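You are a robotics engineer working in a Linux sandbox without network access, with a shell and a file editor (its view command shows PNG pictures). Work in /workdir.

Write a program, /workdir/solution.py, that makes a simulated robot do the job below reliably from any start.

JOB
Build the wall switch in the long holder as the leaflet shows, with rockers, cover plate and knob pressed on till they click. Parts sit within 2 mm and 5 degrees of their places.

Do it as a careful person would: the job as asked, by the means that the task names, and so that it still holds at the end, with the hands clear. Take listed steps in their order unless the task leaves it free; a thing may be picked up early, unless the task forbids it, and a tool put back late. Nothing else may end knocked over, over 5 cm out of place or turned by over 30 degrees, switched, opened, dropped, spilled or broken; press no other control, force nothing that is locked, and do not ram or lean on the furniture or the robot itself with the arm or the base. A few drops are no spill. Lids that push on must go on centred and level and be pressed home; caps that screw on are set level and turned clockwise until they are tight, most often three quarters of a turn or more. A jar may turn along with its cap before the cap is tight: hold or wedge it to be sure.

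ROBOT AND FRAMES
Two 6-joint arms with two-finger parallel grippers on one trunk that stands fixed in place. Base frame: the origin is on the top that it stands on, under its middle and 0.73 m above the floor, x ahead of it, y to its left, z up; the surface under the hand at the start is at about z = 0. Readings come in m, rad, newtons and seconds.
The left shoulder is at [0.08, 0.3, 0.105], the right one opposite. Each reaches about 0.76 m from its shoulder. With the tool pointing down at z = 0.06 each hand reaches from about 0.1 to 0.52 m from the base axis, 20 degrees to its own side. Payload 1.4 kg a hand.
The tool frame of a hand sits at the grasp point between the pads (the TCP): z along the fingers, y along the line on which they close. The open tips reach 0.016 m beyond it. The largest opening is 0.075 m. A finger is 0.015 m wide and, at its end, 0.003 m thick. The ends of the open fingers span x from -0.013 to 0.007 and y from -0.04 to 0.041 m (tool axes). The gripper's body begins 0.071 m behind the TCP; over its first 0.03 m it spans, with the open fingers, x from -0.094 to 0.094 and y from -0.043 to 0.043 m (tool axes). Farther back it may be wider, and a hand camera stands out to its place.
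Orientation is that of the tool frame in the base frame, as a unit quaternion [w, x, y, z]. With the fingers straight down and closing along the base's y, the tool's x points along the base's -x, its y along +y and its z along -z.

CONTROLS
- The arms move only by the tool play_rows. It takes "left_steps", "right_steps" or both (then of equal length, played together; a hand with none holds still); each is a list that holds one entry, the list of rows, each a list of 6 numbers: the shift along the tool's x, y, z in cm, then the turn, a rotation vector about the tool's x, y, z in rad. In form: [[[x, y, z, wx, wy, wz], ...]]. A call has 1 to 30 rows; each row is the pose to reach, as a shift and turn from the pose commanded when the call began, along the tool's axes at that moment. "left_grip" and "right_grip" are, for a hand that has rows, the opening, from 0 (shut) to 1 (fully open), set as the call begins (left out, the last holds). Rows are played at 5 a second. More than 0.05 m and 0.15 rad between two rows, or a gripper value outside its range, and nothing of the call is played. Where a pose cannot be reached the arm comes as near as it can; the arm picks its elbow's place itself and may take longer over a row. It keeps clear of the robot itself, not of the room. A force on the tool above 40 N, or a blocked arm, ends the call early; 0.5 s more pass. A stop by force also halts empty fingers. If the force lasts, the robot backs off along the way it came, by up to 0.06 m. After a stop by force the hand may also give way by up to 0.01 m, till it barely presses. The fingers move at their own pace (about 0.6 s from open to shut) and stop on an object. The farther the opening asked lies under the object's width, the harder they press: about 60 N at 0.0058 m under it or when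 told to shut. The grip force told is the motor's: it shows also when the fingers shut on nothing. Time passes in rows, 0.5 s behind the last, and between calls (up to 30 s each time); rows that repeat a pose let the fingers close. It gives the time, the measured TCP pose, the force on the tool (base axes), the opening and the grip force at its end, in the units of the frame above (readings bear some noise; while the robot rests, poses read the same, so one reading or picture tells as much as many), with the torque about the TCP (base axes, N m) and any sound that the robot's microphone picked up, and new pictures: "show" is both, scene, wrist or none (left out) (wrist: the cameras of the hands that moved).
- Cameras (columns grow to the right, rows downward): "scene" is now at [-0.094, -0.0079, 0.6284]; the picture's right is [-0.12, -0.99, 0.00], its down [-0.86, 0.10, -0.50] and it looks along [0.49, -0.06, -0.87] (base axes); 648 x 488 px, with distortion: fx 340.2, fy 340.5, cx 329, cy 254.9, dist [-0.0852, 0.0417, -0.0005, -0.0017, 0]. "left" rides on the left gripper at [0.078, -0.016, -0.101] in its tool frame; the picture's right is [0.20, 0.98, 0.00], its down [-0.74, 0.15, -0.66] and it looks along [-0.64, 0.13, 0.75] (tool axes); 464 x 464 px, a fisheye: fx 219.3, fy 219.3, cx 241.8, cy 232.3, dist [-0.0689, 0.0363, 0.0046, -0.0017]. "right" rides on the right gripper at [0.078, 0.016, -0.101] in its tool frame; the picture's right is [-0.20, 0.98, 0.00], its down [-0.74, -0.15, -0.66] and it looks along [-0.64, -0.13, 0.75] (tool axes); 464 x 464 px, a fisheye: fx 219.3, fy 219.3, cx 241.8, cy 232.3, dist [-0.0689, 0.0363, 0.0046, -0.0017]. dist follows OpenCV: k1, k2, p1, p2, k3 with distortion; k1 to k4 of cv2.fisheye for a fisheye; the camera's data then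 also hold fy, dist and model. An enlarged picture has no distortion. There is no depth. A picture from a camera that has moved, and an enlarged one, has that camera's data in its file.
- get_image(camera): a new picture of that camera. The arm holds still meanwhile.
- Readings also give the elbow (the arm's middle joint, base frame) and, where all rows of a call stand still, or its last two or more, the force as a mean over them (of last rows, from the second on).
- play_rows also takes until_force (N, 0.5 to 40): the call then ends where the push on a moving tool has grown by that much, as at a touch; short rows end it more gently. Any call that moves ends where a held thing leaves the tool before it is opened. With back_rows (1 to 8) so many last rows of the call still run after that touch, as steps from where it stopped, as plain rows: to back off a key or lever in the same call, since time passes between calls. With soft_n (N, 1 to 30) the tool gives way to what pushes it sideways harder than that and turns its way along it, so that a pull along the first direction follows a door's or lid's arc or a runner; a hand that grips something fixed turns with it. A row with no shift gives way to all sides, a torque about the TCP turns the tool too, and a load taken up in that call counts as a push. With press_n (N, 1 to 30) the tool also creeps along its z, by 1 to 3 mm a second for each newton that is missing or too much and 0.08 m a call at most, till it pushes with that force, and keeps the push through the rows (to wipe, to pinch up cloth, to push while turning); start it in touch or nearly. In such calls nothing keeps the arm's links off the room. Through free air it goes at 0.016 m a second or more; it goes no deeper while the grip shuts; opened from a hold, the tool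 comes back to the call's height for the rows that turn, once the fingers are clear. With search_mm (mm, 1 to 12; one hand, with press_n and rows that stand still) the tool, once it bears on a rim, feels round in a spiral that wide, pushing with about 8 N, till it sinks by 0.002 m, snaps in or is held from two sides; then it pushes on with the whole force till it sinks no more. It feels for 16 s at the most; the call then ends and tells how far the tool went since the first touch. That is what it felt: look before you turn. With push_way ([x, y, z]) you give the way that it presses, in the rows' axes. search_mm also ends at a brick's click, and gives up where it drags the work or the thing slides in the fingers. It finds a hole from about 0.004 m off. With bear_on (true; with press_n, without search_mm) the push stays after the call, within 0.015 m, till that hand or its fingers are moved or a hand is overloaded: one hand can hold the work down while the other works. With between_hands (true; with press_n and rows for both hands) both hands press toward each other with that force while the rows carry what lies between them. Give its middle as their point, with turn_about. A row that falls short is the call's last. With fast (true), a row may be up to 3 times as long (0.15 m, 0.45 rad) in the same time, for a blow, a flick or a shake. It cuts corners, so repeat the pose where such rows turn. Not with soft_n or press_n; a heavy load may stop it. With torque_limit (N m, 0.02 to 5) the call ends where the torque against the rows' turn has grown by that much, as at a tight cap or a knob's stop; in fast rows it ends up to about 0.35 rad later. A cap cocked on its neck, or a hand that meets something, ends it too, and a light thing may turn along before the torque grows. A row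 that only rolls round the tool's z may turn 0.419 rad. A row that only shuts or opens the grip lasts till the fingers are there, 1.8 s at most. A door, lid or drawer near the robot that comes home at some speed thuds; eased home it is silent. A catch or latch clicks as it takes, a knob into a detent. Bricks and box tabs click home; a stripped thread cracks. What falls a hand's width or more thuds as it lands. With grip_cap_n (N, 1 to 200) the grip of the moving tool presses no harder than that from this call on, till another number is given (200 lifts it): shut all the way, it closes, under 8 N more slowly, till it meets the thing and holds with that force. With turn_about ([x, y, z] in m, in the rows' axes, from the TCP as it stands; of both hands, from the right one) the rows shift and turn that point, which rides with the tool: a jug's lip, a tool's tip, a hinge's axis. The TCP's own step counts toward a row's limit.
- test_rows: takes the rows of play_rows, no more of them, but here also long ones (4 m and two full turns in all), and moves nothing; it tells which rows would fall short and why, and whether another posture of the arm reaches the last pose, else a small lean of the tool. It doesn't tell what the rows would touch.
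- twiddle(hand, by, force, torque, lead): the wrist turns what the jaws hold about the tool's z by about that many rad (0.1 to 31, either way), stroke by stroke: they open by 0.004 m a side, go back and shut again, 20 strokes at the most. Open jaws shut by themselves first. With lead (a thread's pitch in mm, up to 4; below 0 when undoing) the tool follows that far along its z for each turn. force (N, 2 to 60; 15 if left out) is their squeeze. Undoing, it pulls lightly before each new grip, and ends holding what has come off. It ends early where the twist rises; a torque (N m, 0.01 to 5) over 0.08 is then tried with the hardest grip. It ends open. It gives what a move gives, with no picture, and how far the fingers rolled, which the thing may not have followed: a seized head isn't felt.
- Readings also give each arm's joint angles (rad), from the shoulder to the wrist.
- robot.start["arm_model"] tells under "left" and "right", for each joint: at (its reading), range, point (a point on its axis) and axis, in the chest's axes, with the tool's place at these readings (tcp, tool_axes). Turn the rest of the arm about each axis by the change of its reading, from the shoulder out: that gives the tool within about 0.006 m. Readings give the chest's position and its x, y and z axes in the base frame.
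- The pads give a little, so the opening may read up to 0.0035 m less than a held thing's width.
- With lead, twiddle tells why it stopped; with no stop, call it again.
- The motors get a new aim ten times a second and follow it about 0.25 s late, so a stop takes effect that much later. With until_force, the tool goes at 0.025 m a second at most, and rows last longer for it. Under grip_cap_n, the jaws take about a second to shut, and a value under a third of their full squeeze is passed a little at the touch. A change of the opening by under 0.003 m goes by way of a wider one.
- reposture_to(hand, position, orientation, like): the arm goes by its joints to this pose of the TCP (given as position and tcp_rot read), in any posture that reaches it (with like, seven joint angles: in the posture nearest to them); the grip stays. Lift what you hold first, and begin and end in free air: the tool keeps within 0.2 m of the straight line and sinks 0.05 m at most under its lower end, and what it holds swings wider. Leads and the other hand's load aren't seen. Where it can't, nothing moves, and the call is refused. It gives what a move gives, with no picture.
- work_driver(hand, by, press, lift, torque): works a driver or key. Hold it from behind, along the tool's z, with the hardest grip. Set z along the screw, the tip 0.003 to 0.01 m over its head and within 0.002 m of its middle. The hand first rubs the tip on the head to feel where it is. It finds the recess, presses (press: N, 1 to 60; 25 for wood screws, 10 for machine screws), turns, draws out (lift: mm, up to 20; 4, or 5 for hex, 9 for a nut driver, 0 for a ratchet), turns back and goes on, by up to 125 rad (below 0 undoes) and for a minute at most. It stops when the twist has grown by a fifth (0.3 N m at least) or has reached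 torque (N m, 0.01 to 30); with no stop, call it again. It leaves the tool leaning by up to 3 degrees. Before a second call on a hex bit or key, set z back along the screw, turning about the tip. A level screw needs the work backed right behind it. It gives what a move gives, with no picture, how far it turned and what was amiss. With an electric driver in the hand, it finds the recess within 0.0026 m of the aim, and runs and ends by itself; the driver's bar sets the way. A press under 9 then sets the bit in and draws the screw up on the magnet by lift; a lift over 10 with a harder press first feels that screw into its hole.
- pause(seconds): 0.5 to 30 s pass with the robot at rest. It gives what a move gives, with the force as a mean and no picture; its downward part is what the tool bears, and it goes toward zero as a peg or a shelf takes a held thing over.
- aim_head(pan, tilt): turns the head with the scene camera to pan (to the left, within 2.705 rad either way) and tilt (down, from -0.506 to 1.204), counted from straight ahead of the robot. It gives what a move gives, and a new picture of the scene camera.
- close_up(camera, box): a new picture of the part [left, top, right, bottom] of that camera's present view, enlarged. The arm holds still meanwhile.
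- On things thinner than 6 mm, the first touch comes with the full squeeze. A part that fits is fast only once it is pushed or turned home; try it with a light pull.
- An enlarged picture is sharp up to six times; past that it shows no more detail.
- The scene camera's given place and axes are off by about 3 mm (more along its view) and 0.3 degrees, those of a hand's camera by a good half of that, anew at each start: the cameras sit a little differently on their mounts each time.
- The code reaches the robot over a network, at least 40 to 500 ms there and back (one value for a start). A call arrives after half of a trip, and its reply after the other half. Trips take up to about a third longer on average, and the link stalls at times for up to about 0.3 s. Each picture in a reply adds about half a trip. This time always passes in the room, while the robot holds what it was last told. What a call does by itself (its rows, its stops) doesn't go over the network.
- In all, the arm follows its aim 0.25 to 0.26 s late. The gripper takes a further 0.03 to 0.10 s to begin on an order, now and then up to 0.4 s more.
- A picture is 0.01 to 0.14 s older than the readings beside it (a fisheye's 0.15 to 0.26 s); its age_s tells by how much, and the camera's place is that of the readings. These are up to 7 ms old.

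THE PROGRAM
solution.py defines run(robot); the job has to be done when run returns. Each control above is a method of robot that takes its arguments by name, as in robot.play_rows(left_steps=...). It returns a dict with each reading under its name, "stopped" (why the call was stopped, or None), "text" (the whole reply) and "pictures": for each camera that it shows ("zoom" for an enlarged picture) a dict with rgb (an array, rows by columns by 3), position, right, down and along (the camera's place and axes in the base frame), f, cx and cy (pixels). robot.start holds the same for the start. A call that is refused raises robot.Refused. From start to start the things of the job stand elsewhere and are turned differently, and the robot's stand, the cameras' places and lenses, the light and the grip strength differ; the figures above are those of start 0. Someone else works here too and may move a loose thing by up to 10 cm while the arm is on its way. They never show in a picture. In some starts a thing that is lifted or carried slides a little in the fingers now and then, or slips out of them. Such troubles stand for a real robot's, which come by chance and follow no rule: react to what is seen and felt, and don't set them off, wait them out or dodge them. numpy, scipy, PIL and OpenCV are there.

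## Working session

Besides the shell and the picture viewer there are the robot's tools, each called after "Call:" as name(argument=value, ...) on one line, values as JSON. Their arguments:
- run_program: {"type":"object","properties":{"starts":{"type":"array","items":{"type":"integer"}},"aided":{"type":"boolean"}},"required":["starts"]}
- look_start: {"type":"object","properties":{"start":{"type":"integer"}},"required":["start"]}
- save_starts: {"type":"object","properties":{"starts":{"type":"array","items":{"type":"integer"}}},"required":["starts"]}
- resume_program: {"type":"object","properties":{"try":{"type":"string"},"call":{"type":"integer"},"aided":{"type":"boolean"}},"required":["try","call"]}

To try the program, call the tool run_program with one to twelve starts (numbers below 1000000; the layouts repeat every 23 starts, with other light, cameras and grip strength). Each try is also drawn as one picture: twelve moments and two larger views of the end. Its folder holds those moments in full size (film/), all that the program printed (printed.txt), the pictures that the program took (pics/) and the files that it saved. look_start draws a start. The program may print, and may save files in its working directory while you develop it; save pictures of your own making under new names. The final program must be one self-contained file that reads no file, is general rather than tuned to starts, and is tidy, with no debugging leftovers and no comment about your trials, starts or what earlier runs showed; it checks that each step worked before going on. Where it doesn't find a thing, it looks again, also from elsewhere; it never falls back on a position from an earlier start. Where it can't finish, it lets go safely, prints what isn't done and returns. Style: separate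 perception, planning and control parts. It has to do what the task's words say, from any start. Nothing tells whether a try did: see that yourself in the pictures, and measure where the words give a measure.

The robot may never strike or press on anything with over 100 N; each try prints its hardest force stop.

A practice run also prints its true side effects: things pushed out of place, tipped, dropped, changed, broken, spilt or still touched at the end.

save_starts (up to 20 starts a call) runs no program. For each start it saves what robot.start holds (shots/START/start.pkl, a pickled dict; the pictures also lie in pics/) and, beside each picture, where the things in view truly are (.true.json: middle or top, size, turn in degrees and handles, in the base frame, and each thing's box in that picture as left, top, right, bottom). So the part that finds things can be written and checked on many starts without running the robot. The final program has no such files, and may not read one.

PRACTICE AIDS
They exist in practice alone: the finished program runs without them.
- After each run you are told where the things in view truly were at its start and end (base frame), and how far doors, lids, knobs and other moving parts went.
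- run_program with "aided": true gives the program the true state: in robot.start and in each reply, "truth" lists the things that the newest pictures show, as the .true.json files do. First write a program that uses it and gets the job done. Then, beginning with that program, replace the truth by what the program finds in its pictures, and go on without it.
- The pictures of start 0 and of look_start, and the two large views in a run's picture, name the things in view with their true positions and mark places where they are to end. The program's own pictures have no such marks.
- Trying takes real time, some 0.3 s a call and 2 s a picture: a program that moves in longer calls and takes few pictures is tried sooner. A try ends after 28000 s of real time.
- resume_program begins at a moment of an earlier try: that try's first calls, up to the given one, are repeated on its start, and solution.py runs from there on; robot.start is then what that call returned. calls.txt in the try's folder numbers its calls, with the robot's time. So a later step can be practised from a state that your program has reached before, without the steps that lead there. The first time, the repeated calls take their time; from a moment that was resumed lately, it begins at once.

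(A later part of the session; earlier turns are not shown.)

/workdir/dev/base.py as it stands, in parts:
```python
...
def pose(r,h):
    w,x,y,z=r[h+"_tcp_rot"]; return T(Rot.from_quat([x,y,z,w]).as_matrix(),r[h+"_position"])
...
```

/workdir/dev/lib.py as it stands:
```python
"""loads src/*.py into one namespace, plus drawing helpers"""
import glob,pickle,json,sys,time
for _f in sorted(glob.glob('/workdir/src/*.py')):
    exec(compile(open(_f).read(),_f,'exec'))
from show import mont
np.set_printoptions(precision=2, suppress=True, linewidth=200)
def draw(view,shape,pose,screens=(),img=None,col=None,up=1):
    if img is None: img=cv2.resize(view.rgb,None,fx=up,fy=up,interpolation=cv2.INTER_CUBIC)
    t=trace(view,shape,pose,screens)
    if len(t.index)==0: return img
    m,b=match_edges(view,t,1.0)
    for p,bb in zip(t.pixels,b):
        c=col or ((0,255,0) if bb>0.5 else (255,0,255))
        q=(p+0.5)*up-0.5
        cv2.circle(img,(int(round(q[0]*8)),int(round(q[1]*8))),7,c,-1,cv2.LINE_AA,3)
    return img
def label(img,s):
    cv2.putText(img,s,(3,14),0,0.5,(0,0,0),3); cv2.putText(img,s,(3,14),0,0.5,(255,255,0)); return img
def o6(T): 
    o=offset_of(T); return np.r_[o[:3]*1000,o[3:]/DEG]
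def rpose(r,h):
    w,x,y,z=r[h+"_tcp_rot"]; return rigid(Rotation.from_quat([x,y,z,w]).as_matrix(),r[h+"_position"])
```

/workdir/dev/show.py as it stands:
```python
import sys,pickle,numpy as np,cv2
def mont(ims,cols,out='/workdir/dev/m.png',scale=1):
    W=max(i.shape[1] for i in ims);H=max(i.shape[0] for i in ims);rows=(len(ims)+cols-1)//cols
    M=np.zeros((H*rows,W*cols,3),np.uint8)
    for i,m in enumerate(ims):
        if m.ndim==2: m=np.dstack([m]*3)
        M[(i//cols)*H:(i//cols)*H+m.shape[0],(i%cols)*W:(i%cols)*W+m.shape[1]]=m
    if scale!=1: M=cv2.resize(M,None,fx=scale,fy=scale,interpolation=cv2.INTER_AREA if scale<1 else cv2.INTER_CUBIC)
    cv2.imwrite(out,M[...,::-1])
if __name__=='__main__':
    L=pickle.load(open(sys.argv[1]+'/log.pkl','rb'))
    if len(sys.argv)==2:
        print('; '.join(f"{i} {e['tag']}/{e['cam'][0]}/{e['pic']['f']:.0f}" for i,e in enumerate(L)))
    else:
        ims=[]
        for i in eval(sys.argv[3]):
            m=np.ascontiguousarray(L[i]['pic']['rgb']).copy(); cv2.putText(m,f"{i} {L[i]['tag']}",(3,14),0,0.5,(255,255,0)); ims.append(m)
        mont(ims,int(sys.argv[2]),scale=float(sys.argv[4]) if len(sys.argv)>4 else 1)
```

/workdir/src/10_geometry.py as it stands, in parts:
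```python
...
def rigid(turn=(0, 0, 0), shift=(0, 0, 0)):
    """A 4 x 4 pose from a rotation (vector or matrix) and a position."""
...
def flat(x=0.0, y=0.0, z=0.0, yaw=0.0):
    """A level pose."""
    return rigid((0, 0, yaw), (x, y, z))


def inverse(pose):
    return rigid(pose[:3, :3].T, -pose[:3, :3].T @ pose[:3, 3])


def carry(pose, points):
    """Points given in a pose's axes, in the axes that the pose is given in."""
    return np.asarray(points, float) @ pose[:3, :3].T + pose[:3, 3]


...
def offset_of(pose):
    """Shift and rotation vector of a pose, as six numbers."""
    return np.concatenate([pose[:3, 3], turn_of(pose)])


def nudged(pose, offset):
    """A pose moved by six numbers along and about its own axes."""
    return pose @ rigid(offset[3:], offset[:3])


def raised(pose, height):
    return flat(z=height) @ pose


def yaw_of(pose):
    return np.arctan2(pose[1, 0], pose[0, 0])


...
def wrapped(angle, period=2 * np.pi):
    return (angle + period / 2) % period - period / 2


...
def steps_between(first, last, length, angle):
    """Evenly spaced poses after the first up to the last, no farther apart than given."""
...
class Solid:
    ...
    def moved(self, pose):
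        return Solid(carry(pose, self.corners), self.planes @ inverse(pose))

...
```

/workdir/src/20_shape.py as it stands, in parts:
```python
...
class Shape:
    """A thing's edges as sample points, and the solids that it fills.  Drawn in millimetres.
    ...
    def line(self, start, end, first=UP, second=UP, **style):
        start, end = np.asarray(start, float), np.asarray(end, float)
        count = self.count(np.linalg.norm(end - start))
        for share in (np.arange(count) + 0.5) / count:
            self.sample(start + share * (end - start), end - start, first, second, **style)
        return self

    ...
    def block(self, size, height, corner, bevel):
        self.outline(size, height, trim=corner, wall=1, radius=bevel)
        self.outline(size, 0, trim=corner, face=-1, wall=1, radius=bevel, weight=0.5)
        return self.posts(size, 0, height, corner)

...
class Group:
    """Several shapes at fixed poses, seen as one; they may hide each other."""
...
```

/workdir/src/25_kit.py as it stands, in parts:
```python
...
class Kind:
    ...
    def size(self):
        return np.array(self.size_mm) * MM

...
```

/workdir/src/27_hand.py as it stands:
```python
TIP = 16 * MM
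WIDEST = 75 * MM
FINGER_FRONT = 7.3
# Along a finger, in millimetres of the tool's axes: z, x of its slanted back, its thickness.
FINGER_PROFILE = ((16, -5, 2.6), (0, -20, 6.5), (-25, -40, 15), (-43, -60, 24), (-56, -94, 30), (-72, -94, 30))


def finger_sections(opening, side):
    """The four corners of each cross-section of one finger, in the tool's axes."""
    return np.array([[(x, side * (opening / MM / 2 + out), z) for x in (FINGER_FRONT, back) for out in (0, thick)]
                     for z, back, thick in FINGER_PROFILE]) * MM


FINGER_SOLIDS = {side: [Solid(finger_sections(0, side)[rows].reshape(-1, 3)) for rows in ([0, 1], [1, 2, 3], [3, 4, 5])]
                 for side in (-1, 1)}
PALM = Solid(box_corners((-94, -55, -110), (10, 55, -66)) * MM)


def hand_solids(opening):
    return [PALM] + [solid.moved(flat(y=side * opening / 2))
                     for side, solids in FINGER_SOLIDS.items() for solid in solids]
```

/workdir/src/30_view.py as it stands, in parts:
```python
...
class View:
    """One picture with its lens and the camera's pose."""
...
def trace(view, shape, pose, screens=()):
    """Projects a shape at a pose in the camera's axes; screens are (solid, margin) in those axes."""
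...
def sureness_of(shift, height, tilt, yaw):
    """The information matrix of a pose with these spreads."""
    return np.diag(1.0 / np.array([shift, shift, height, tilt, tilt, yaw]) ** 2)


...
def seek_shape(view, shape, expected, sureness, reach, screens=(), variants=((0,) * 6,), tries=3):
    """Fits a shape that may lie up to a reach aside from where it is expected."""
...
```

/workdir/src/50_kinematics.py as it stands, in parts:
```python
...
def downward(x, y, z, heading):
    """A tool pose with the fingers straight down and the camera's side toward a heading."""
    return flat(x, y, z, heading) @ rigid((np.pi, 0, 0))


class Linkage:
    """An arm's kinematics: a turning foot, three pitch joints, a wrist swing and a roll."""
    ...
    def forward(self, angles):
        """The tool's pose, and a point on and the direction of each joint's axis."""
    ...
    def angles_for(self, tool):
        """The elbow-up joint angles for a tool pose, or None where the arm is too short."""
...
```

View /workdir/dev/m.png

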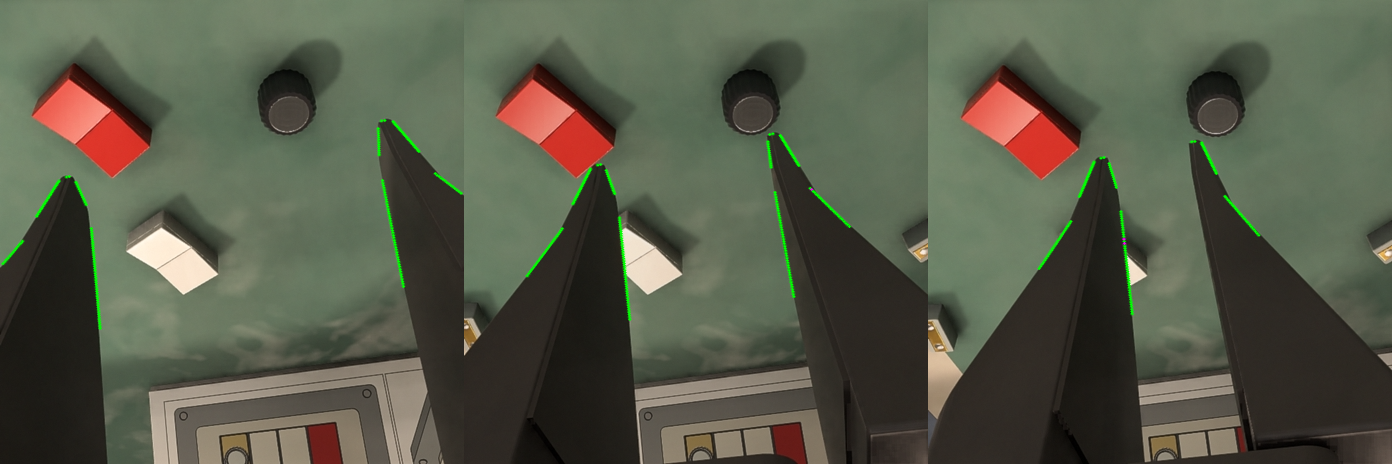

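```bash
cd /workdir; cat >> src/27_hand.py <<'EOF'


def fingers_shape(opening):
    """The fingers' outline as the hand's own camera sees it, in the tool's axes."""
    shape = Shape(0.6)
    front, end = (1, 0, 0), (0, 0, 1)
    for side in (-1, 1):
        def at(x, out, z):
            return x, side * (opening / MM / 2 + out), z
        inner = (0, -side, 0)
        shape.line(at(FINGER_FRONT, 0.5, 16), at(FINGER_FRONT, 2.0, 16), front, end, radius=1.5, weight=4)
        shape.line(at(FINGER_FRONT, 3.13, 14), at(FINGER_FRONT, 5.59, 0), front, (0, side, 0))
        shape.line(at(FINGER_FRONT, 6.46, -8), at(FINGER_FRONT, 11.66, -22), front, (0, side, 0.3), weight=0.5)
        shape.line(at(5, 0.23, 16), at(-3, 0.24, 16), end, inner)
        shape.line(at(-8, 0.24, 13), at(-26, 0.77, -7), (-1, 0, 1), inner, weight=0.5)
    return shape
EOF
cat > src/45_estimate.py <<'EOF'
def transfer(pose):
    """The matrix that restates six small offsets, given in a pose's axes, in the axes it is given in."""
    turn = pose[:3, :3]
    return np.block([[turn, np.cross(pose[:3, 3], turn.T).T], [np.zeros((3, 3)), turn]])


def spread_of(shift, height, tilt, yaw):
    """The covariance of a pose with these spreads."""
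    return np.diag(np.array([shift, shift, height, tilt, tilt, yaw]) ** 2)


class ReadingError:
    """A Kalman filter for how far a hand truly lies from where its motors read it.

    Each joint has a lasting offset, one that changes with the posture and one that changes
    with every move; a last shift stands for the scene camera's own error.
    """

    SPREADS = np.concatenate([[0.02, 0.02, 0.03, 0.05, 0.05, 0.05], [0.005, 0.006, 0.008, 0.012, 0.012, 0.012],
                              [0.001, 0.001, 0.001, 0.003, 0.003, 0.004], [0.003, 0.003, 0.002]])
    TRAVELS = np.repeat([np.inf, 1.5, 0.02, np.inf], [6, 6, 6, 3])

    def __init__(self, linkage, angles):
        self.linkage, self.angles = linkage, angles
        self.state = np.zeros(len(self.SPREADS))
        self.covariance = np.diag(self.SPREADS ** 2)
        shift = self.effect(angles)[:3]
        gain = self.covariance @ shift.T @ np.linalg.inv(shift @ self.covariance @ shift.T + np.eye(3) * 0.007 ** 2)
        self.covariance -= gain @ shift @ self.covariance

    def effect(self, angles):
        rates = self.linkage.rates(angles)
        tool = self.linkage.forward(angles)[0]
        return np.hstack([rates, rates, rates, np.vstack([tool[:3, :3].T, np.zeros((3, 3))])])

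    def offset(self, angles):
        """The true tool pose's offset from the read one."""
        return self.effect(angles) @ (self.state * self.fading(angles))

    def fading(self, angles):
        return np.exp(-np.linalg.norm(angles - self.angles) / self.TRAVELS)

    def follow(self, angles):
        fading = self.fading(angles) * np.exp(-0.003 / self.TRAVELS)
        self.state *= fading
        self.covariance = self.covariance * np.outer(fading, fading) + np.diag(self.SPREADS ** 2 * (1 - fading ** 2))
        self.angles = angles

    def spread_at(self, tool_in_thing):
        """How unsure the hand's pose makes a thing's seen pose, in the thing's axes."""
        effect = transfer(tool_in_thing) @ self.effect(self.angles)
        return effect @ self.covariance @ effect.T

    def correct(self, tool_in_thing, surprise, before, after):
        """Takes in that a thing was seen off by a surprise, whose spread fell from before to after."""
        gain = self.covariance @ (transfer(tool_in_thing) @ self.effect(self.angles)).T @ np.linalg.inv(before)
        self.state -= gain @ surprise
        self.covariance -= gain @ (before - after) @ gain.T
EOF
cat > src/55_steps.py <<'EOF'
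@dataclass(eq=False)
class Seat:
    """One step of the leaflet: a kind of part, and its place on the part that takes it."""
    kind: Kind
    base: "Seat | None"
    x_mm: float
    z_mm: float
    pose: "np.ndarray | None" = None     # where the part sits, once it is in

    @property
    def place(self):
        return self.base.pose @ flat(self.x_mm * MM, 0, self.z_mm * MM)


def leaflet_steps(holder_pose):
    """The holder and then the thirteen parts in the leaflet's order; x runs right as seen from the label."""
    holder = Seat(HOLDER, None, 0, 0, holder_pose)
    frame = Seat(FRAME, holder, 0, 11.5)
    modules = [Seat(kind, frame, (bay - 1.5) * BAY_PITCH, 3) for bay, kind in enumerate((BODY, BODY, BODY, DIMMER))]
    sliders = [Seat(SLIDER, body, 0, 14) for body in modules[:3]]
    rockers = [Seat(kind, slider, 0, 5) for kind, slider in zip((RED_ROCKER, WHITE_ROCKER, WHITE_ROCKER), sliders)]
    return [holder, frame, *modules, *sliders, *rockers, Seat(COVER, frame, 0, 12), Seat(KNOB, modules[3], 0, 20)]


def grasp_of(kind, turn, lean=0.0):
    """The tool's pose in a part's axes: turned about the upright, leaning toward the camera's side."""
    tips = kind.tips_mm * MM + 6 * MM * abs(np.sin(lean))
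    return downward(0, 0, tips, turn) @ rigid((0, -lean, 0)) @ rigid(shift=(0, 0, -TIP))
EOF
cat > src/60_arm.py <<'EOF'
# ======================================================================================
# Control
# ======================================================================================

class Setback(Exception):
    """A step did not work out and may be tried again."""


class Rig:
    """The robot's latest readings and its cameras."""

    def __init__(self, robot):
        self.robot = robot
        self.readings = robot.start
        self.lenses = {name: View(picture) for name, picture in robot.start["pictures"].items()}
        self.clicks = 0

    def act(self, control, **arguments):
        self.readings = getattr(self.robot, control)(**arguments)
        self.clicks += "click" in self.readings["text"]
        return self.readings

    def picture(self, camera):
        self.lenses[camera] = View(self.robot.get_image(camera=camera)["pictures"][camera])
        return self.lenses[camera]

    def close_up(self, camera, points):
        """An enlarged picture round points given in the camera's axes; None if they are out of view."""
        lens = self.lenses[camera]
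        pixels = np.clip(lens.pixels(points), 0, (lens.width, lens.height))
        low, high = np.floor(pixels.min(axis=0)), np.ceil(pixels.max(axis=0))
        if (high - low).min() < 16:
            return None
        return View(self.robot.close_up(camera=camera, box=[int(n) for n in (*low, *high)])["pictures"]["zoom"])


class Arm:
    """One arm, moved in true poses: its readings corrected by what its camera has seen."""

    SHAKE = (0.008, -0.0065, 0.005, -0.004, 0.003, -0.002, 0.001)

    def __init__(self, rig, side):
        self.rig, self.side = rig, side
        start = rig.robot.start
        chest = rigid(np.array(start["chest axes"]).T, start["chest position"])
        self.linkage = Linkage(start["arm_model"][side], chest)
        self.error = ReadingError(self.linkage, self.angles)
        self.command = self.read_pose
        self.mount = inverse(self.read_pose) @ rig.lenses[side].pose

    def reading(self, name):
        return self.rig.readings[f"{self.side}_{name}"]

    @property
    def angles(self):
        return np.array(self.reading("joint angles"))[Linkage.JOINTS]

    @property
    def opening(self):
        return self.reading("grip_width")

    @property
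    def read_pose(self):
        w, x, y, z = self.reading("tcp_rot")
        return rigid(Rotation.from_quat([x, y, z, w]).as_matrix(), self.reading("position"))

    @property
    def tool(self):
        return nudged(self.read_pose, self.error.offset(self.angles))

    @property
    def camera(self):
        return self.tool @ self.mount

    def as_read(self, tool):
        """What the motors will read when the tool truly has this pose."""
        read = nudged(tool, -self.error.offset(self.angles))
        angles = self.linkage.angles_for(read)
        offset = self.error.offset(self.angles if angles is None else angles)
        return tool @ inverse(nudged(np.eye(4), offset))

    def play(self, poses, opening=None, **options):
        """Plays one row for each of these read poses; False if the robot stopped before the last."""
        if opening is not None:
            options[f"{self.side}_grip"] = float(np.clip(opening / WIDEST, 0, 1))
        for first in range(0, len(poses), 30):
            batch = poses[first:first + 30]
            rows = [(offset_of(inverse(self.command) @ pose) * (100, 100, 100, 1, 1, 1)).tolist() for pose in batch]
            reply = self.rig.act("play_rows", **{f"{self.side}_steps": [rows]}, **options)
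            self.error.follow(self.angles)
            self.command = self.read_pose if reply["stopped"] else batch[-1]
            if reply["stopped"]:
                return False
        return True

    def move(self, *tools, stride=40 * MM, settle=False, **options):
        """Moves through free air by way of true tool poses; a fading shake at the end beats the friction."""
        poses = [self.command]
        for tool in tools:
            poses += steps_between(poses[-1], self.as_read(tool), stride, 0.14)
        goal = poses[-1]
        angles = self.linkage.angles_for(goal)
        if settle and angles is not None:
            sway = self.linkage.rates(angles) @ (0.7, 1, -1, 1, 1, 1)
            poses[-1:] = [nudged(goal, sway * size) for size in self.SHAKE]
        if not self.play(poses[1:] + [goal], **options):
            raise Setback(f"the {self.side} arm was stopped: {self.rig.readings['stopped']}")
        self.command = nudged(goal, (0.5 if settle else 0.3) * offset_of(inverse(goal) @ self.read_pose))

    def grip(self, opening, **options):
        self.play([self.command] * 2, opening, **options)

    def screens(self, margin=1.0 * MM):
        """What of the hand stands in its camera's way."""
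        return [(solid.moved(inverse(self.mount)), margin) for solid in hand_solids(self.opening)]

    def close_up(self, point, radius):
        """An enlarged picture of a ball round a true point."""
        middle = carry(inverse(self.camera), point)
        view = self.rig.close_up(self.side, middle + radius * np.vstack([np.eye(3), -np.eye(3)]))
        if view is None:
            raise Setback(f"the {self.side} camera does not look that way")
        view.pose = self.camera
        return view

    def find_fingers(self):
        """Measures where the camera sits relative to the fingertips."""
        view = self.close_up(carry(self.tool, (0, 0, 5 * MM)), 50 * MM)
        sureness = sureness_of(3 * MM, 3 * MM, 0.15 * DEG, 0.15 * DEG)
        fit = seek_shape(view, fingers_shape(self.opening), inverse(self.mount), sureness, 6 * MM)
        if fit.support > 0.85:
            self.mount = inverse(fit.pose)
        return fit.support > 0.85

    def sight(self, view, shape, pose, spread, screens=(), least=0.7):
        """Finds a resting thing in a picture and corrects the hand's pose by it.

        Returns the thing's pose, moved by its share of the mismatch, or None if it is not there.
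        """
        tool_in_thing = inverse(pose) @ self.tool
        before = self.error.spread_at(tool_in_thing) + spread
        expected = inverse(self.camera) @ pose
        shift, yaw = np.sqrt(np.trace(before[:3, :3])), np.sqrt(before[5, 5])
        variants = [(0, 0, z, 0, 0, turn) for z in ((0, -4 * MM, 4 * MM) if before[2, 2] > (3 * MM) ** 2 else (0,))
                    for turn in ((0, -3.5 * DEG, 3.5 * DEG) if yaw > 1.5 * DEG else (0,))]
        fit = seek_shape(view, shape, expected, np.linalg.inv(before), 2 * MM + 2.5 * shift,
                         [*self.screens(), *screens], variants)
        if fit.support < least:
            return None
        surprise = offset_of(inverse(expected) @ fit.pose)
        self.error.correct(tool_in_thing, surprise, before, np.linalg.inv(np.linalg.inv(before) + fit.information))
        view.pose = self.camera
        return nudged(pose, spread @ np.linalg.solve(before, surprise))
EOF
cat > dev/spy.py <<'EOF'
"""records calls, pictures and fits"""
import lib, pickle, time, numpy as np, cv2, os, sys
STD=('clock','left_','right_','chest','head','left joints','right joints')
class Spy:
    def __init__(s,robot):
        s._r=robot; s.start=robot.start; s.Refused=robot.Refused; s.n=0; s.last=robot.start; s.t0=time.time(); s.truth=robot.start.get('truth')
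        s.f=open('calls.log','w'); s.rec=open('rec.pkl','wb'); os.makedirs('dbg',exist_ok=True); s.fits=[]
    def __getattr__(s,name):
        def call(**kw):
            r=getattr(s._r,name)(**kw); s.n+=1
            if 'clock' in r and 'left_position' in r: s.last=r
            if r.get('truth'): s.truth=r['truth']
            extra=[l for l in r['text'].split('\n') if not l.startswith(STD)] if name not in('close_up','get_image') else []
            a={k:(f"{len(v[0])}x{np.round(v[0][-1],2).tolist()}" if k.endswith('steps') else v) for k,v in kw.items()}
            h='left' if 'left_steps' in kw else 'right' if 'right_steps' in kw else None
            print(s.n,s.last['clock'],name,a,(r[h+'_position'],r[h+'_wrist_force'],r[h+'_grip_width'],r[h+'_gripper_force']) if h else '',extra,file=s.f,flush=True)
            if extra and name!='test_rows': print('     #',s.n,' | '.join(extra)[:230])
            pickle.dump(dict(n=s.n,name=name,kw=kw,read={k:v for k,v in s.last.items() if k not in('pictures','text','truth','arm_model')},truth=r.get('truth'),
                pics={c:{**p,'rgb':cv2.imencode('.png',p['rgb'])[1]} for c,p in r.get('pictures',{}).items()}),s.rec); s.rec.flush()
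            return r
        return call
    def note(s,**kw): pickle.dump(dict(n=s.n,name='note',**kw),s.rec); s.rec.flush()
def load(d):
    out=[]
    with open(d+'/rec.pkl','rb') as f:
        while True:
            try: out.append(pickle.load(f))
            except Exception: break
    return out
def view_of(e):
    p=list(e['pics'].values())[0]; return lib.View({**p,'rgb':cv2.imdecode(p['rgb'],1)})
EOF
cat > dev/exp1.py <<'EOF'
from lib import *
import lib, spy
KINDS={k.name:k for k in (FRAME,BODY,DIMMER,SLIDER,RED_ROCKER,WHITE_ROCKER,COVER,KNOB)}
class X:
    def __init__(s,robot,state=None):
        s.S=S=spy.Spy(robot)
        if state:
            d=pickle.load(open(state,'rb')); now=S.start; S.start=pickle.load(open('/workdir/shots/0/start.pkl','rb'))
        s.rig=Rig(S); s.arms={h:Arm(s.rig,h) for h in HANDS}
        lay=pickle.load(open('/workdir/dev/layouts.pkl','rb'))[0]
        s.seats=leaflet_steps(flat(0.3185,-0.0035,0,-90*DEG)); s.loose=lay['parts']
        orig=lib.seek_shape
        def seek(view,shape,exp,sure,reach,screens=(),*a,**k):
            f=orig(view,shape,exp,sure,reach,screens,*a,**k); s.last=f
            view.dbg=draw(view,shape,f.pose,screens,getattr(view,'dbg',None)); cv2.imwrite(f'dbg/{S.n:03d}.jpg',label(view.dbg.copy(),str(S.n))[...,::-1]); return f
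        lib.seek_shape=seek
        if state:
            s.rig.readings=now
            for h,a in s.arms.items(): a.command,a.mount,a.error.state,a.error.covariance,a.error.angles=d[h]
            for t,p in zip(s.seats,d['seats']): t.pose=p
            s.loose=d['loose']; s.hold=d['hold']
        else:
            for a in s.arms.values(): print(a.find_fingers(),a.mount[:3,3]*1000)
    def save(s):
        d={h:(a.command,a.mount,a.error.state,a.error.covariance,a.error.angles) for h,a in s.arms.items()}
        d.update(seats=[t.pose for t in s.seats],loose=s.loose,hold=getattr(s,'hold',None)); pickle.dump(d,open(f'state{s.S.n}.pkl','wb')); print('STATE',s.S.n,s.rig.readings['clock'])
    def travel(s,a,goal,**kw):
        z=0.095; A=raised(a.tool,max(0,z-a.tool[2,3])); B=raised(goal,max(0,z-goal[2,3])); qa,qb=a.linkage.angles_for(A),a.linkage.angles_for(B)
        a.move(A,*[a.linkage.forward(qa+(qb-qa)*t)[0] for t in(.33,.66)],B,goal,**kw)
    def pick(s,a,kind,near):
        i=min((i for i,(n,p) in enumerate(s.loose) if n==kind.name),key=lambda i:np.linalg.norm(s.loose[i][1][:2,3]-near)); P=s.loose.pop(i)[1]
        if kind.round: P=flat(*P[:3,3],0)
        P=min((P,P@flat(yaw=np.pi)),key=lambda P:abs(a.linkage.angles_for(P@grasp_of(kind,0))[5])); G=grasp_of(kind,0)
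        s.travel(a,raised(P@G,kind.size[2]+0.015-kind.tips_mm*MM),opening=kind.size[1]+0.018)
        for h in (0.007,0):
            v=a.close_up(carry(P,(0,0,kind.size[2]/2)),kind.radius+0.015)
            P2=a.sight(v,kind.shape,P,spread_of(1*MM,.01*MM,.01*DEG,1*DEG)); print(' look',s.S.n,'%.2f'%s.last.support,'err',a.error.offset(a.angles)*([1000]*3+[57.3]*3),'off',o6(inverse(P2@G)@a.tool)); P=P2
            a.move(raised(P@G,h),stride=0.01)
        v=a.close_up(carry(P,(0,0,kind.size[2]/2)),kind.radius+0.015)
        P=a.sight(v,kind.shape,P,spread_of(.1*MM,.01*MM,.01*DEG,.1*DEG)); print(' at grasp',s.S.n,'%.2f'%s.last.support,o6(inverse(P@G)@a.tool))
        a.grip(0); s.hold=inverse(a.tool)@P; print(' width',a.opening,a.reading('gripper_force'),'hold',o6(G@s.hold))
        a.move(raised(a.tool,0.03)); s.save()
    def look(s,a,seat,tag=''):
        kind=seat.kind; v=a.close_up(carry(a.tool@s.hold,(0,0,0)),max(0.052,kind.radius+0.02))
        f=lib.seek_shape(v,kind.shape,inverse(a.mount)@s.hold,sureness_of(2*MM,2*MM,2*DEG,2*DEG),0.004,a.screens(0.3*MM)); s.hold=a.mount@f.pose
        scr=[(so.moved(f.pose),0.7*MM) for so in kind.shape.solids]; T=seat.place
        G=Group([(t.kind.shape,inverse(T)@t.pose,1.0) for t in s.seats if t.pose is not None]); t0=a.tool
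        a.sight(v,G,T,spread_of(.01*MM,.01*MM,.01*DEG,.01*DEG),scr,0.5)
        s.S.note(tag=tag,hold=s.hold,cam=a.camera,mount=a.mount,opening=a.opening,seats=[t.pose for t in s.seats],seat=s.seats.index(seat))
        e=o6(inverse(T)@a.tool@s.hold); e[5]=wrapped(yaw_of(inverse(T)@a.tool@s.hold),np.pi)/DEG; e[3:5]=(inverse(T)@a.tool@s.hold)[:2,2]/DEG
        print(f' {tag} {s.S.n} sup {f.support:.2f} {s.last.support:.2f} part',e,'hold',o6(grasp_of(kind,0)@s.hold),'jump',o6(inverse(t0)@a.tool)[:3],'Fz',a.reading('wrist_force')[2]); return e
    def goal(s,a,seat,h):
        P=min((seat.place,seat.place@flat(yaw=np.pi)),key=lambda P:abs(a.linkage.angles_for(P@grasp_of(seat.kind,0))[5])); return raised(P,h)@inverse(s.hold)
    def align(s,a,seat):
        en=seat.kind.entry_mm*MM
        s.travel(a,s.goal(a,seat,en+0.022)); s.look(a,seat,'high')
        for i in range(4):
            a.move(s.goal(a,seat,en+0.004),settle=True,stride=0.01); e=s.look(a,seat,'low')
            if np.abs(e[:2]).max()<0.6 and np.abs(e[3:]).max()<0.5: break
        s.save()
    def release(s,a,seat):
        a.grip(seat.kind.size[1]+0.01); a.command=a.read_pose; a.move(raised(a.tool,0.025)); seat.pose=seat.place
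        v=a.close_up(seat.place[:3,3],0.07); s.S.note(tag='after',cam=a.camera,mount=a.mount,opening=a.opening,seats=[t.pose for t in s.seats],seat=s.seats.index(seat))
        cv2.imwrite(f'dbg/{s.S.n:03d}.jpg',v.rgb[...,::-1]); s.rig.picture(a.side)
        print([(t['name'],t['centre'],t['yaw'],t['tilt'],t['foot_top_z']) for t in s.S.truth if t['name']==seat.kind.name and t['centre'][2]>0.016]); s.save()
EOF
cat > solution.py <<'EOF'
import sys; sys.path.insert(0,'/workdir/dev')
from exp1 import *
def run(robot):
    x=X(robot)
    for h,i,near in (('left',1,(0,0)),('left',2,(.24,.1))):
        a=x.arms[h]; seat=x.seats[i]; print('==',seat.kind.name)
        x.pick(a,seat.kind,near); x.align(a,seat); en=seat.kind.entry_mm*MM
        g=a.as_read(x.goal(a,seat,en-0.003)); a.play(steps_between(a.command,g,0.0015,0.1)+[g]); x.look(a,seat,'down')
        a.play([a.command]*5,press_n=10,search_mm=3); x.look(a,seat,'searched')
        x.release(a,seat)
EOF
```

```text
(no output)
```

Call:
run_program(starts=[0], aided=true)

```text
start 0: the program ran to its end; ended at 103 s after 54 calls; force stops 0; side effects: none; picture: runs/008_start0/film.png
truly, at the start (base frame, m): switch frame middle [0.132, 0.119, 0.006], turned -91.0 degrees; switch body middle [0.206, -0.08, 0.01], turned -129.0 degrees; contact slider middle [0.205, -0.167, 0.006], turned 99.0 degrees; switch body middle [0.237, 0.099, 0.01], turned 144.0 degrees; contact slider middle [0.431, -0.345, 0.006], turned 171.0 degrees; switch body middle [0.148, -0.259, 0.01], turned -5.0 degrees; contact slider middle [0.422, -0.102, 0.006], turned -59.0 degrees; dimmer module middle [0.408, 0.064, 0.015], turned 163.0 degrees; red rocker middle [0.323, -0.252, 0.006], turned 119.0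 degrees; white rocker middle [0.399, -0.242, 0.006], turned 116.0 degrees; white rocker middle [0.211, -0.345, 0.006], turned 20.0 degrees; cover plate middle [0.363, 0.182, 0.004], turned 81.0 degrees; dimmer knob middle [0.332, -0.178, 0.008], turned 77.0 degrees; contact deck middle [0.37, -0.47, 0.008], turned -85.0 degrees; contact deck middle [0.465, -0.47, 0.008], turned -96.0 degrees; contact deck middle [0.275, -0.47, 0.008], turned -93.0 degrees
truly, at the end (base frame, m): switch frame middle [0.315, -0.005, 0.017], turned -90.0 degrees; switch body middle [0.206, -0.08, 0.01], turned -129.0 degrees; contact slider middle [0.205, -0.167, 0.006], turned 99.0 degrees; switch body middle [0.315, 0.033, 0.024], turned 90.0 degrees; contact slider middle [0.431, -0.345, 0.006], turned 171.0 degrees; switch body middle [0.148, -0.259, 0.01], turned -5.0 degrees; contact slider middle [0.422, -0.102, 0.006], turned -59.0 degrees; dimmer module middle [0.408, 0.064, 0.015], turned 163.0 degrees; red rocker middle [0.323, -0.252, 0.006], turned 119.0 degrees; white rocker middle [0.399, -0.242, 0.006], turned 116.0 degrees; white rocker middle [0.211, -0.345, 0.006], turned 20.0 degrees; cover plate middle [0.363, 0.182, 0.004], turned 81.0 degrees; dimmer knob middle [0.332, -0.178, 0.008], turned 77.0 degrees; contact deck middle [0.37, -0.47, 0.008], turned -85.0 degrees; contact deck middle [0.465, -0.47, 0.008], turned -96.0 degrees; contact deck middle [0.275, -0.47, 0.008], turned -93.0 degrees
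-0.48 -1.24  6.18  0.19  0.39 -0.28] hold [-1.28  0.18 -4.    0.38  0.43 -0.21] jump [0.08 0.89 0.19] Fz -0.6
 low 16 sup 0.92 0.96 part [ 0.2  -0.7   7.22  0.18  0.16 -0.16] hold [-1.23  0.2  -3.95  0.4   0.39 -0.22] jump [ 0.21 -0.08  0.16] Fz -0.5
 low 18 sup 0.92 0.93 part [ 0.43 -0.73  7.35 -0.07  0.31 -0.16] hold [-1.28  0.14 -4.04  0.38  0.43 -0.21] jump [ 0.03 -0.1   0.1 ] Fz -0.6
 low 20 sup 0.91 0.96 part [ 0.03 -0.74  7.97 -0.16 -0.01  0.06] hold [-1.23  0.19 -3.95  0.38  0.38 -0.21] jump [-0.53 -0.52 -0.35] Fz 0.3
STATE 20 27.1
 down 22 sup 0.91 0.95 part [ 0.47 -0.23  3.99 -0.23  0.04  0.03] hold [-1.27  0.14 -4.01  0.37  0.43 -0.21] jump [-0.21 -0.36 -0.22] Fz -0.1
     # 23 the left tool went since the first touch: [0.0004, -0.0002, -0.0003]
 searched 24 sup 0.88 0.95 part [ 0.07 -0.09 -0.07  0.43 -0.16 -0.1 ] hold [-1.14  0.32 -3.27  0.59  0.77 -0.14] jump [ 1.51  1.61 -0.84] Fz 12.0
[('switch frame', [0.315, -0.005, 0.017], -90.0, 0, [0.011, 0.023])]
STATE 28 51.4
== switch body
 look 30 0.99 err [-1.37 -0.64  0.65 -0.61 -0.49  0.11] off [  0.38  -5.1  -19.46   0.62  -0.41  -0.05]
 look 32 1.00 err [-1.13 -0.35  0.76 -0.62 -0.42  0.11] off [-0.44 -1.68 -2.14  0.65 -0.22 -0.57]
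 at grasp 34 1.00 [-1.16 -1.39  3.11  0.41  0.09 -0.55]
 width 0.0391 59.7 hold [ 0.41 -0.84  3.69 -0.41  0.09 -0.54]
STATE 36 62.2
 high 38 sup 0.95 0.88 part [-0.61  2.33 30.57 -0.34  0.43  0.22] hold [ 0.33  0.02  3.29  0.13  0.17 -0.49] jump [0.26 1.35 0.17] Fz 0.9
 low 40 sup 0.82 0.88 part [ 0.14  1.44 12.34  0.16  0.32 -0.2 ] hold [ 0.37  0.1   3.29  0.47 -0.12 -0.69] jump [ 0.72  1.1  -0.06] Fz -1.4
 low 42 sup 0.82 0.91 part [ 0.67  0.48 12.89  0.01  0.13 -0.23] hold [ 0.45  0.19  3.34  0.74 -0.21 -0.83] jump [-0.    0.05 -0.1 ] Fz 0.7
 low 44 sup 0.86 0.89 part [-0.36 -1.1  12.16 -0.68  0.16  0.07] hold [ 0.64  0.18  4.07  0.74  0.38 -0.78] jump [0.11 0.06 0.53] Fz -0.6
 low 46 sup 0.80 0.92 part [ 0.79  0.14 12.85  0.33 -0.08 -0.04] hold [ 0.37  0.11  3.24  0.45 -0.09 -0.75] jump [-0.65 -0.53 -0.22] Fz -0.3
STATE 46 77.8
 down 48 sup 0.83 0.87 part [ 0.28 -0.27  5.88 -0.09 -0.51  0.  ] hold [-0.18 -0.23  2.77 -0.17  0.37 -0.64] jump [-0.76 -0.36 -0.43] Fz 0.5
     # 49 the left tool went since the first touch: [-0.0003, 0.0, 0.0004]
 searched 50 sup 0.79 0.83 part [ 0.67  0.54  1.68  0.62 -1.9   0.26] hold [-0.23 -0.2   2.66 -0.24  0.37 -0.43] jump [ 1.7   1.96 -0.73] Fz 11.4
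[('switch body', [0.315, 0.033, 0.024], 90.0, 0, [0.014, 0.033])]
STATE 54 102.4
```

```bash
cd /workdir; d=$(ls -d runs/* | tail -1); cat $d/printed.txt | sed 's/  */ /g'; ls $d/dbg
```

```text
True [ 77.11 -14.68 -101.48]
True [ 78.6 15.59 -101.72]
== switch frame
 look 4 0.94 err [-2.09 -0.49 1.45 -0.9 0.26 0.03] off [ -0.83 -0.23 -22.65 -0.82 0.19 -0.47]
 look 6 0.94 err [-1.84 -0.37 1.77 -1.09 0.28 -0.04] off [-0.1 1.31 -7.83 -0.6 0.44 -0.12]
 at grasp 8 0.94 [ 1.13 1.46 -0.45 -0.42 0.13 0.11]
 width 0.0529 60.2 hold [-1.01 1.05 0.17 0.16 0.21 0.27]
STATE 10 12.2
 high 12 sup 0.89 0.88 part [ 1.02 5.92 23.32 -0.69 -0.08 -0.54] hold [-1.3 0.14 -4.02 0.36 0.44 -0.19] jump [ 2.45 4.38 -0.01] Fz 0.3
 low 14 sup 0.92 0.98 part [-0.48 -1.24 6.18 0.19 0.39 -0.28] hold [-1.28 0.18 -4. 0.38 0.43 -0.21] jump [0.08 0.89 0.19] Fz -0.6
 low 16 sup 0.92 0.96 part [ 0.2 -0.7 7.22 0.18 0.16 -0.16] hold [-1.23 0.2 -3.95 0.4 0.39 -0.22] jump [ 0.21 -0.08 0.16] Fz -0.5
 low 18 sup 0.92 0.93 part [ 0.43 -0.73 7.35 -0.07 0.31 -0.16] hold [-1.28 0.14 -4.04 0.38 0.43 -0.21] jump [ 0.03 -0.1 0.1 ] Fz -0.6
 low 20 sup 0.91 0.96 part [ 0.03 -0.74 7.97 -0.16 -0.01 0.06] hold [-1.23 0.19 -3.95 0.38 0.38 -0.21] jump [-0.53 -0.52 -0.35] Fz 0.3
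STATE 20 27.1
 down 22 sup 0.91 0.95 part [ 0.47 -0.23 3.99 -0.23 0.04 0.03] hold [-1.27 0.14 -4.01 0.37 0.43 -0.21] jump [-0.21 -0.36 -0.22] Fz -0.1
 # 23 the left tool went since the first touch: [0.0004, -0.0002, -0.0003]
 searched 24 sup 0.88 0.95 part [ 0.07 -0.09 -0.07 0.43 -0.16 -0.1 ] hold [-1.14 0.32 -3.27 0.59 0.77 -0.14] jump [ 1.51 1.61 -0.84] Fz 12.0
[('switch frame', [0.315, -0.005, 0.017], -90.0, 0, [0.011, 0.023])]
STATE 28 51.4
== switch body
 look 30 0.99 err [-1.37 -0.64 0.65 -0.61 -0.49 0.11] off [ 0.38 -5.1 -19.46 0.62 -0.41 -0.05]
 look 32 1.00 err [-1.13 -0.35 0.76 -0.62 -0.42 0.11] off [-0.44 -1.68 -2.14 0.65 -0.22 -0.57]
 at grasp 34 1.00 [-1.16 -1.39 3.11 0.41 0.09 -0.55]
 width 0.0391 59.7 hold [ 0.41 -0.84 3.69 -0.41 0.09 -0.54]
STATE 36 62.2
 high 38 sup 0.95 0.88 part [-0.61 2.33 30.57 -0.34 0.43 0.22] hold [ 0.33 0.02 3.29 0.13 0.17 -0.49] jump [0.26 1.35 0.17] Fz 0.9
 low 40 sup 0.82 0.88 part [ 0.14 1.44 12.34 0.16 0.32 -0.2 ] hold [ 0.37 0.1 3.29 0.47 -0.12 -0.69] jump [ 0.72 1.1 -0.06] Fz -1.4
 low 42 sup 0.82 0.91 part [ 0.67 0.48 12.89 0.01 0.13 -0.23] hold [ 0.45 0.19 3.34 0.74 -0.21 -0.83] jump [-0. 0.05 -0.1 ] Fz 0.7
 low 44 sup 0.86 0.89 part [-0.36 -1.1 12.16 -0.68 0.16 0.07] hold [ 0.64 0.18 4.07 0.74 0.38 -0.78] jump [0.11 0.06 0.53] Fz -0.6
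 low 46 sup 0.80 0.92 part [ 0.79 0.14 12.85 0.33 -0.08 -0.04] hold [ 0.37 0.11 3.24 0.45 -0.09 -0.75] jump [-0.65 -0.53 -0.22] Fz -0.3
STATE 46 77.8
 down 48 sup 0.83 0.87 part [ 0.28 -0.27 5.88 -0.09 -0.51 0. ] hold [-0.18 -0.23 2.77 -0.17 0.37 -0.64] jump [-0.76 -0.36 -0.43] Fz 0.5
 # 49 the left tool went since the first touch: [-0.0003, 0.0, 0.0004]
 searched 50 sup 0.79 0.83 part [ 0.67 0.54 1.68 0.62 -1.9 0.26] hold [-0.23 -0.2 2.66 -0.24 0.37 -0.43] jump [ 1.7 1.96 -0.73] Fz 11.4
[('switch body', [0.315, 0.033, 0.024], 90.0, 0, [0.014, 0.033])]
STATE 54 102.4
001.jpg
002.jpg
004.jpg
006.jpg
008.jpg
012.jpg
014.jpg
016.jpg
018.jpg
020.jpg
022.jpg
024.jpg
027.jpg
030.jpg
032.jpg
034.jpg
038.jpg
040.jpg
042.jpg
044.jpg
046.jpg
048.jpg
050.jpg
053.jpg
```

```bash
cd /workdir && ls && ls src dev runs && wc -l src/* dev/*.py
```

```text
dev
pics
runs
shots
solution.py
src
start0
dev:
__pycache__
base.py
calib.py
calib2.py
calibf.py
exp1.py
layouts.pkl
lib.py
m.png
m2.png
mont.py
show.py
spy.py
t1.py
t2.py
t3.py

runs:
003_start0
004_start2
005_start0
006_start0
007_start0
008_start0

src:
00_head.py
10_geometry.py
20_shape.py
25_kit.py
27_hand.py
30_view.py
40_detect.py
45_estimate.py
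50_kinematics.py
55_steps.py
60_arm.py
   21 src/00_head.py
  104 src/10_geometry.py
  117 src/20_shape.py
  117 src/25_kit.py
   37 src/27_hand.py
  212 src/30_view.py
   85 src/40_detect.py
   58 src/45_estimate.py
   72 src/50_kinematics.py
   28 src/55_steps.py
  153 src/60_arm.py
   66 dev/base.py
   85 dev/calib.py
   37 dev/calib2.py
   37 dev/calibf.py
   65 dev/exp1.py
   22 dev/lib.py
    9 dev/mont.py
   18 dev/show.py
   31 dev/spy.py
   18 dev/t1.py
   11 dev/t2.py
   27 dev/t3.py
 1430 total
```

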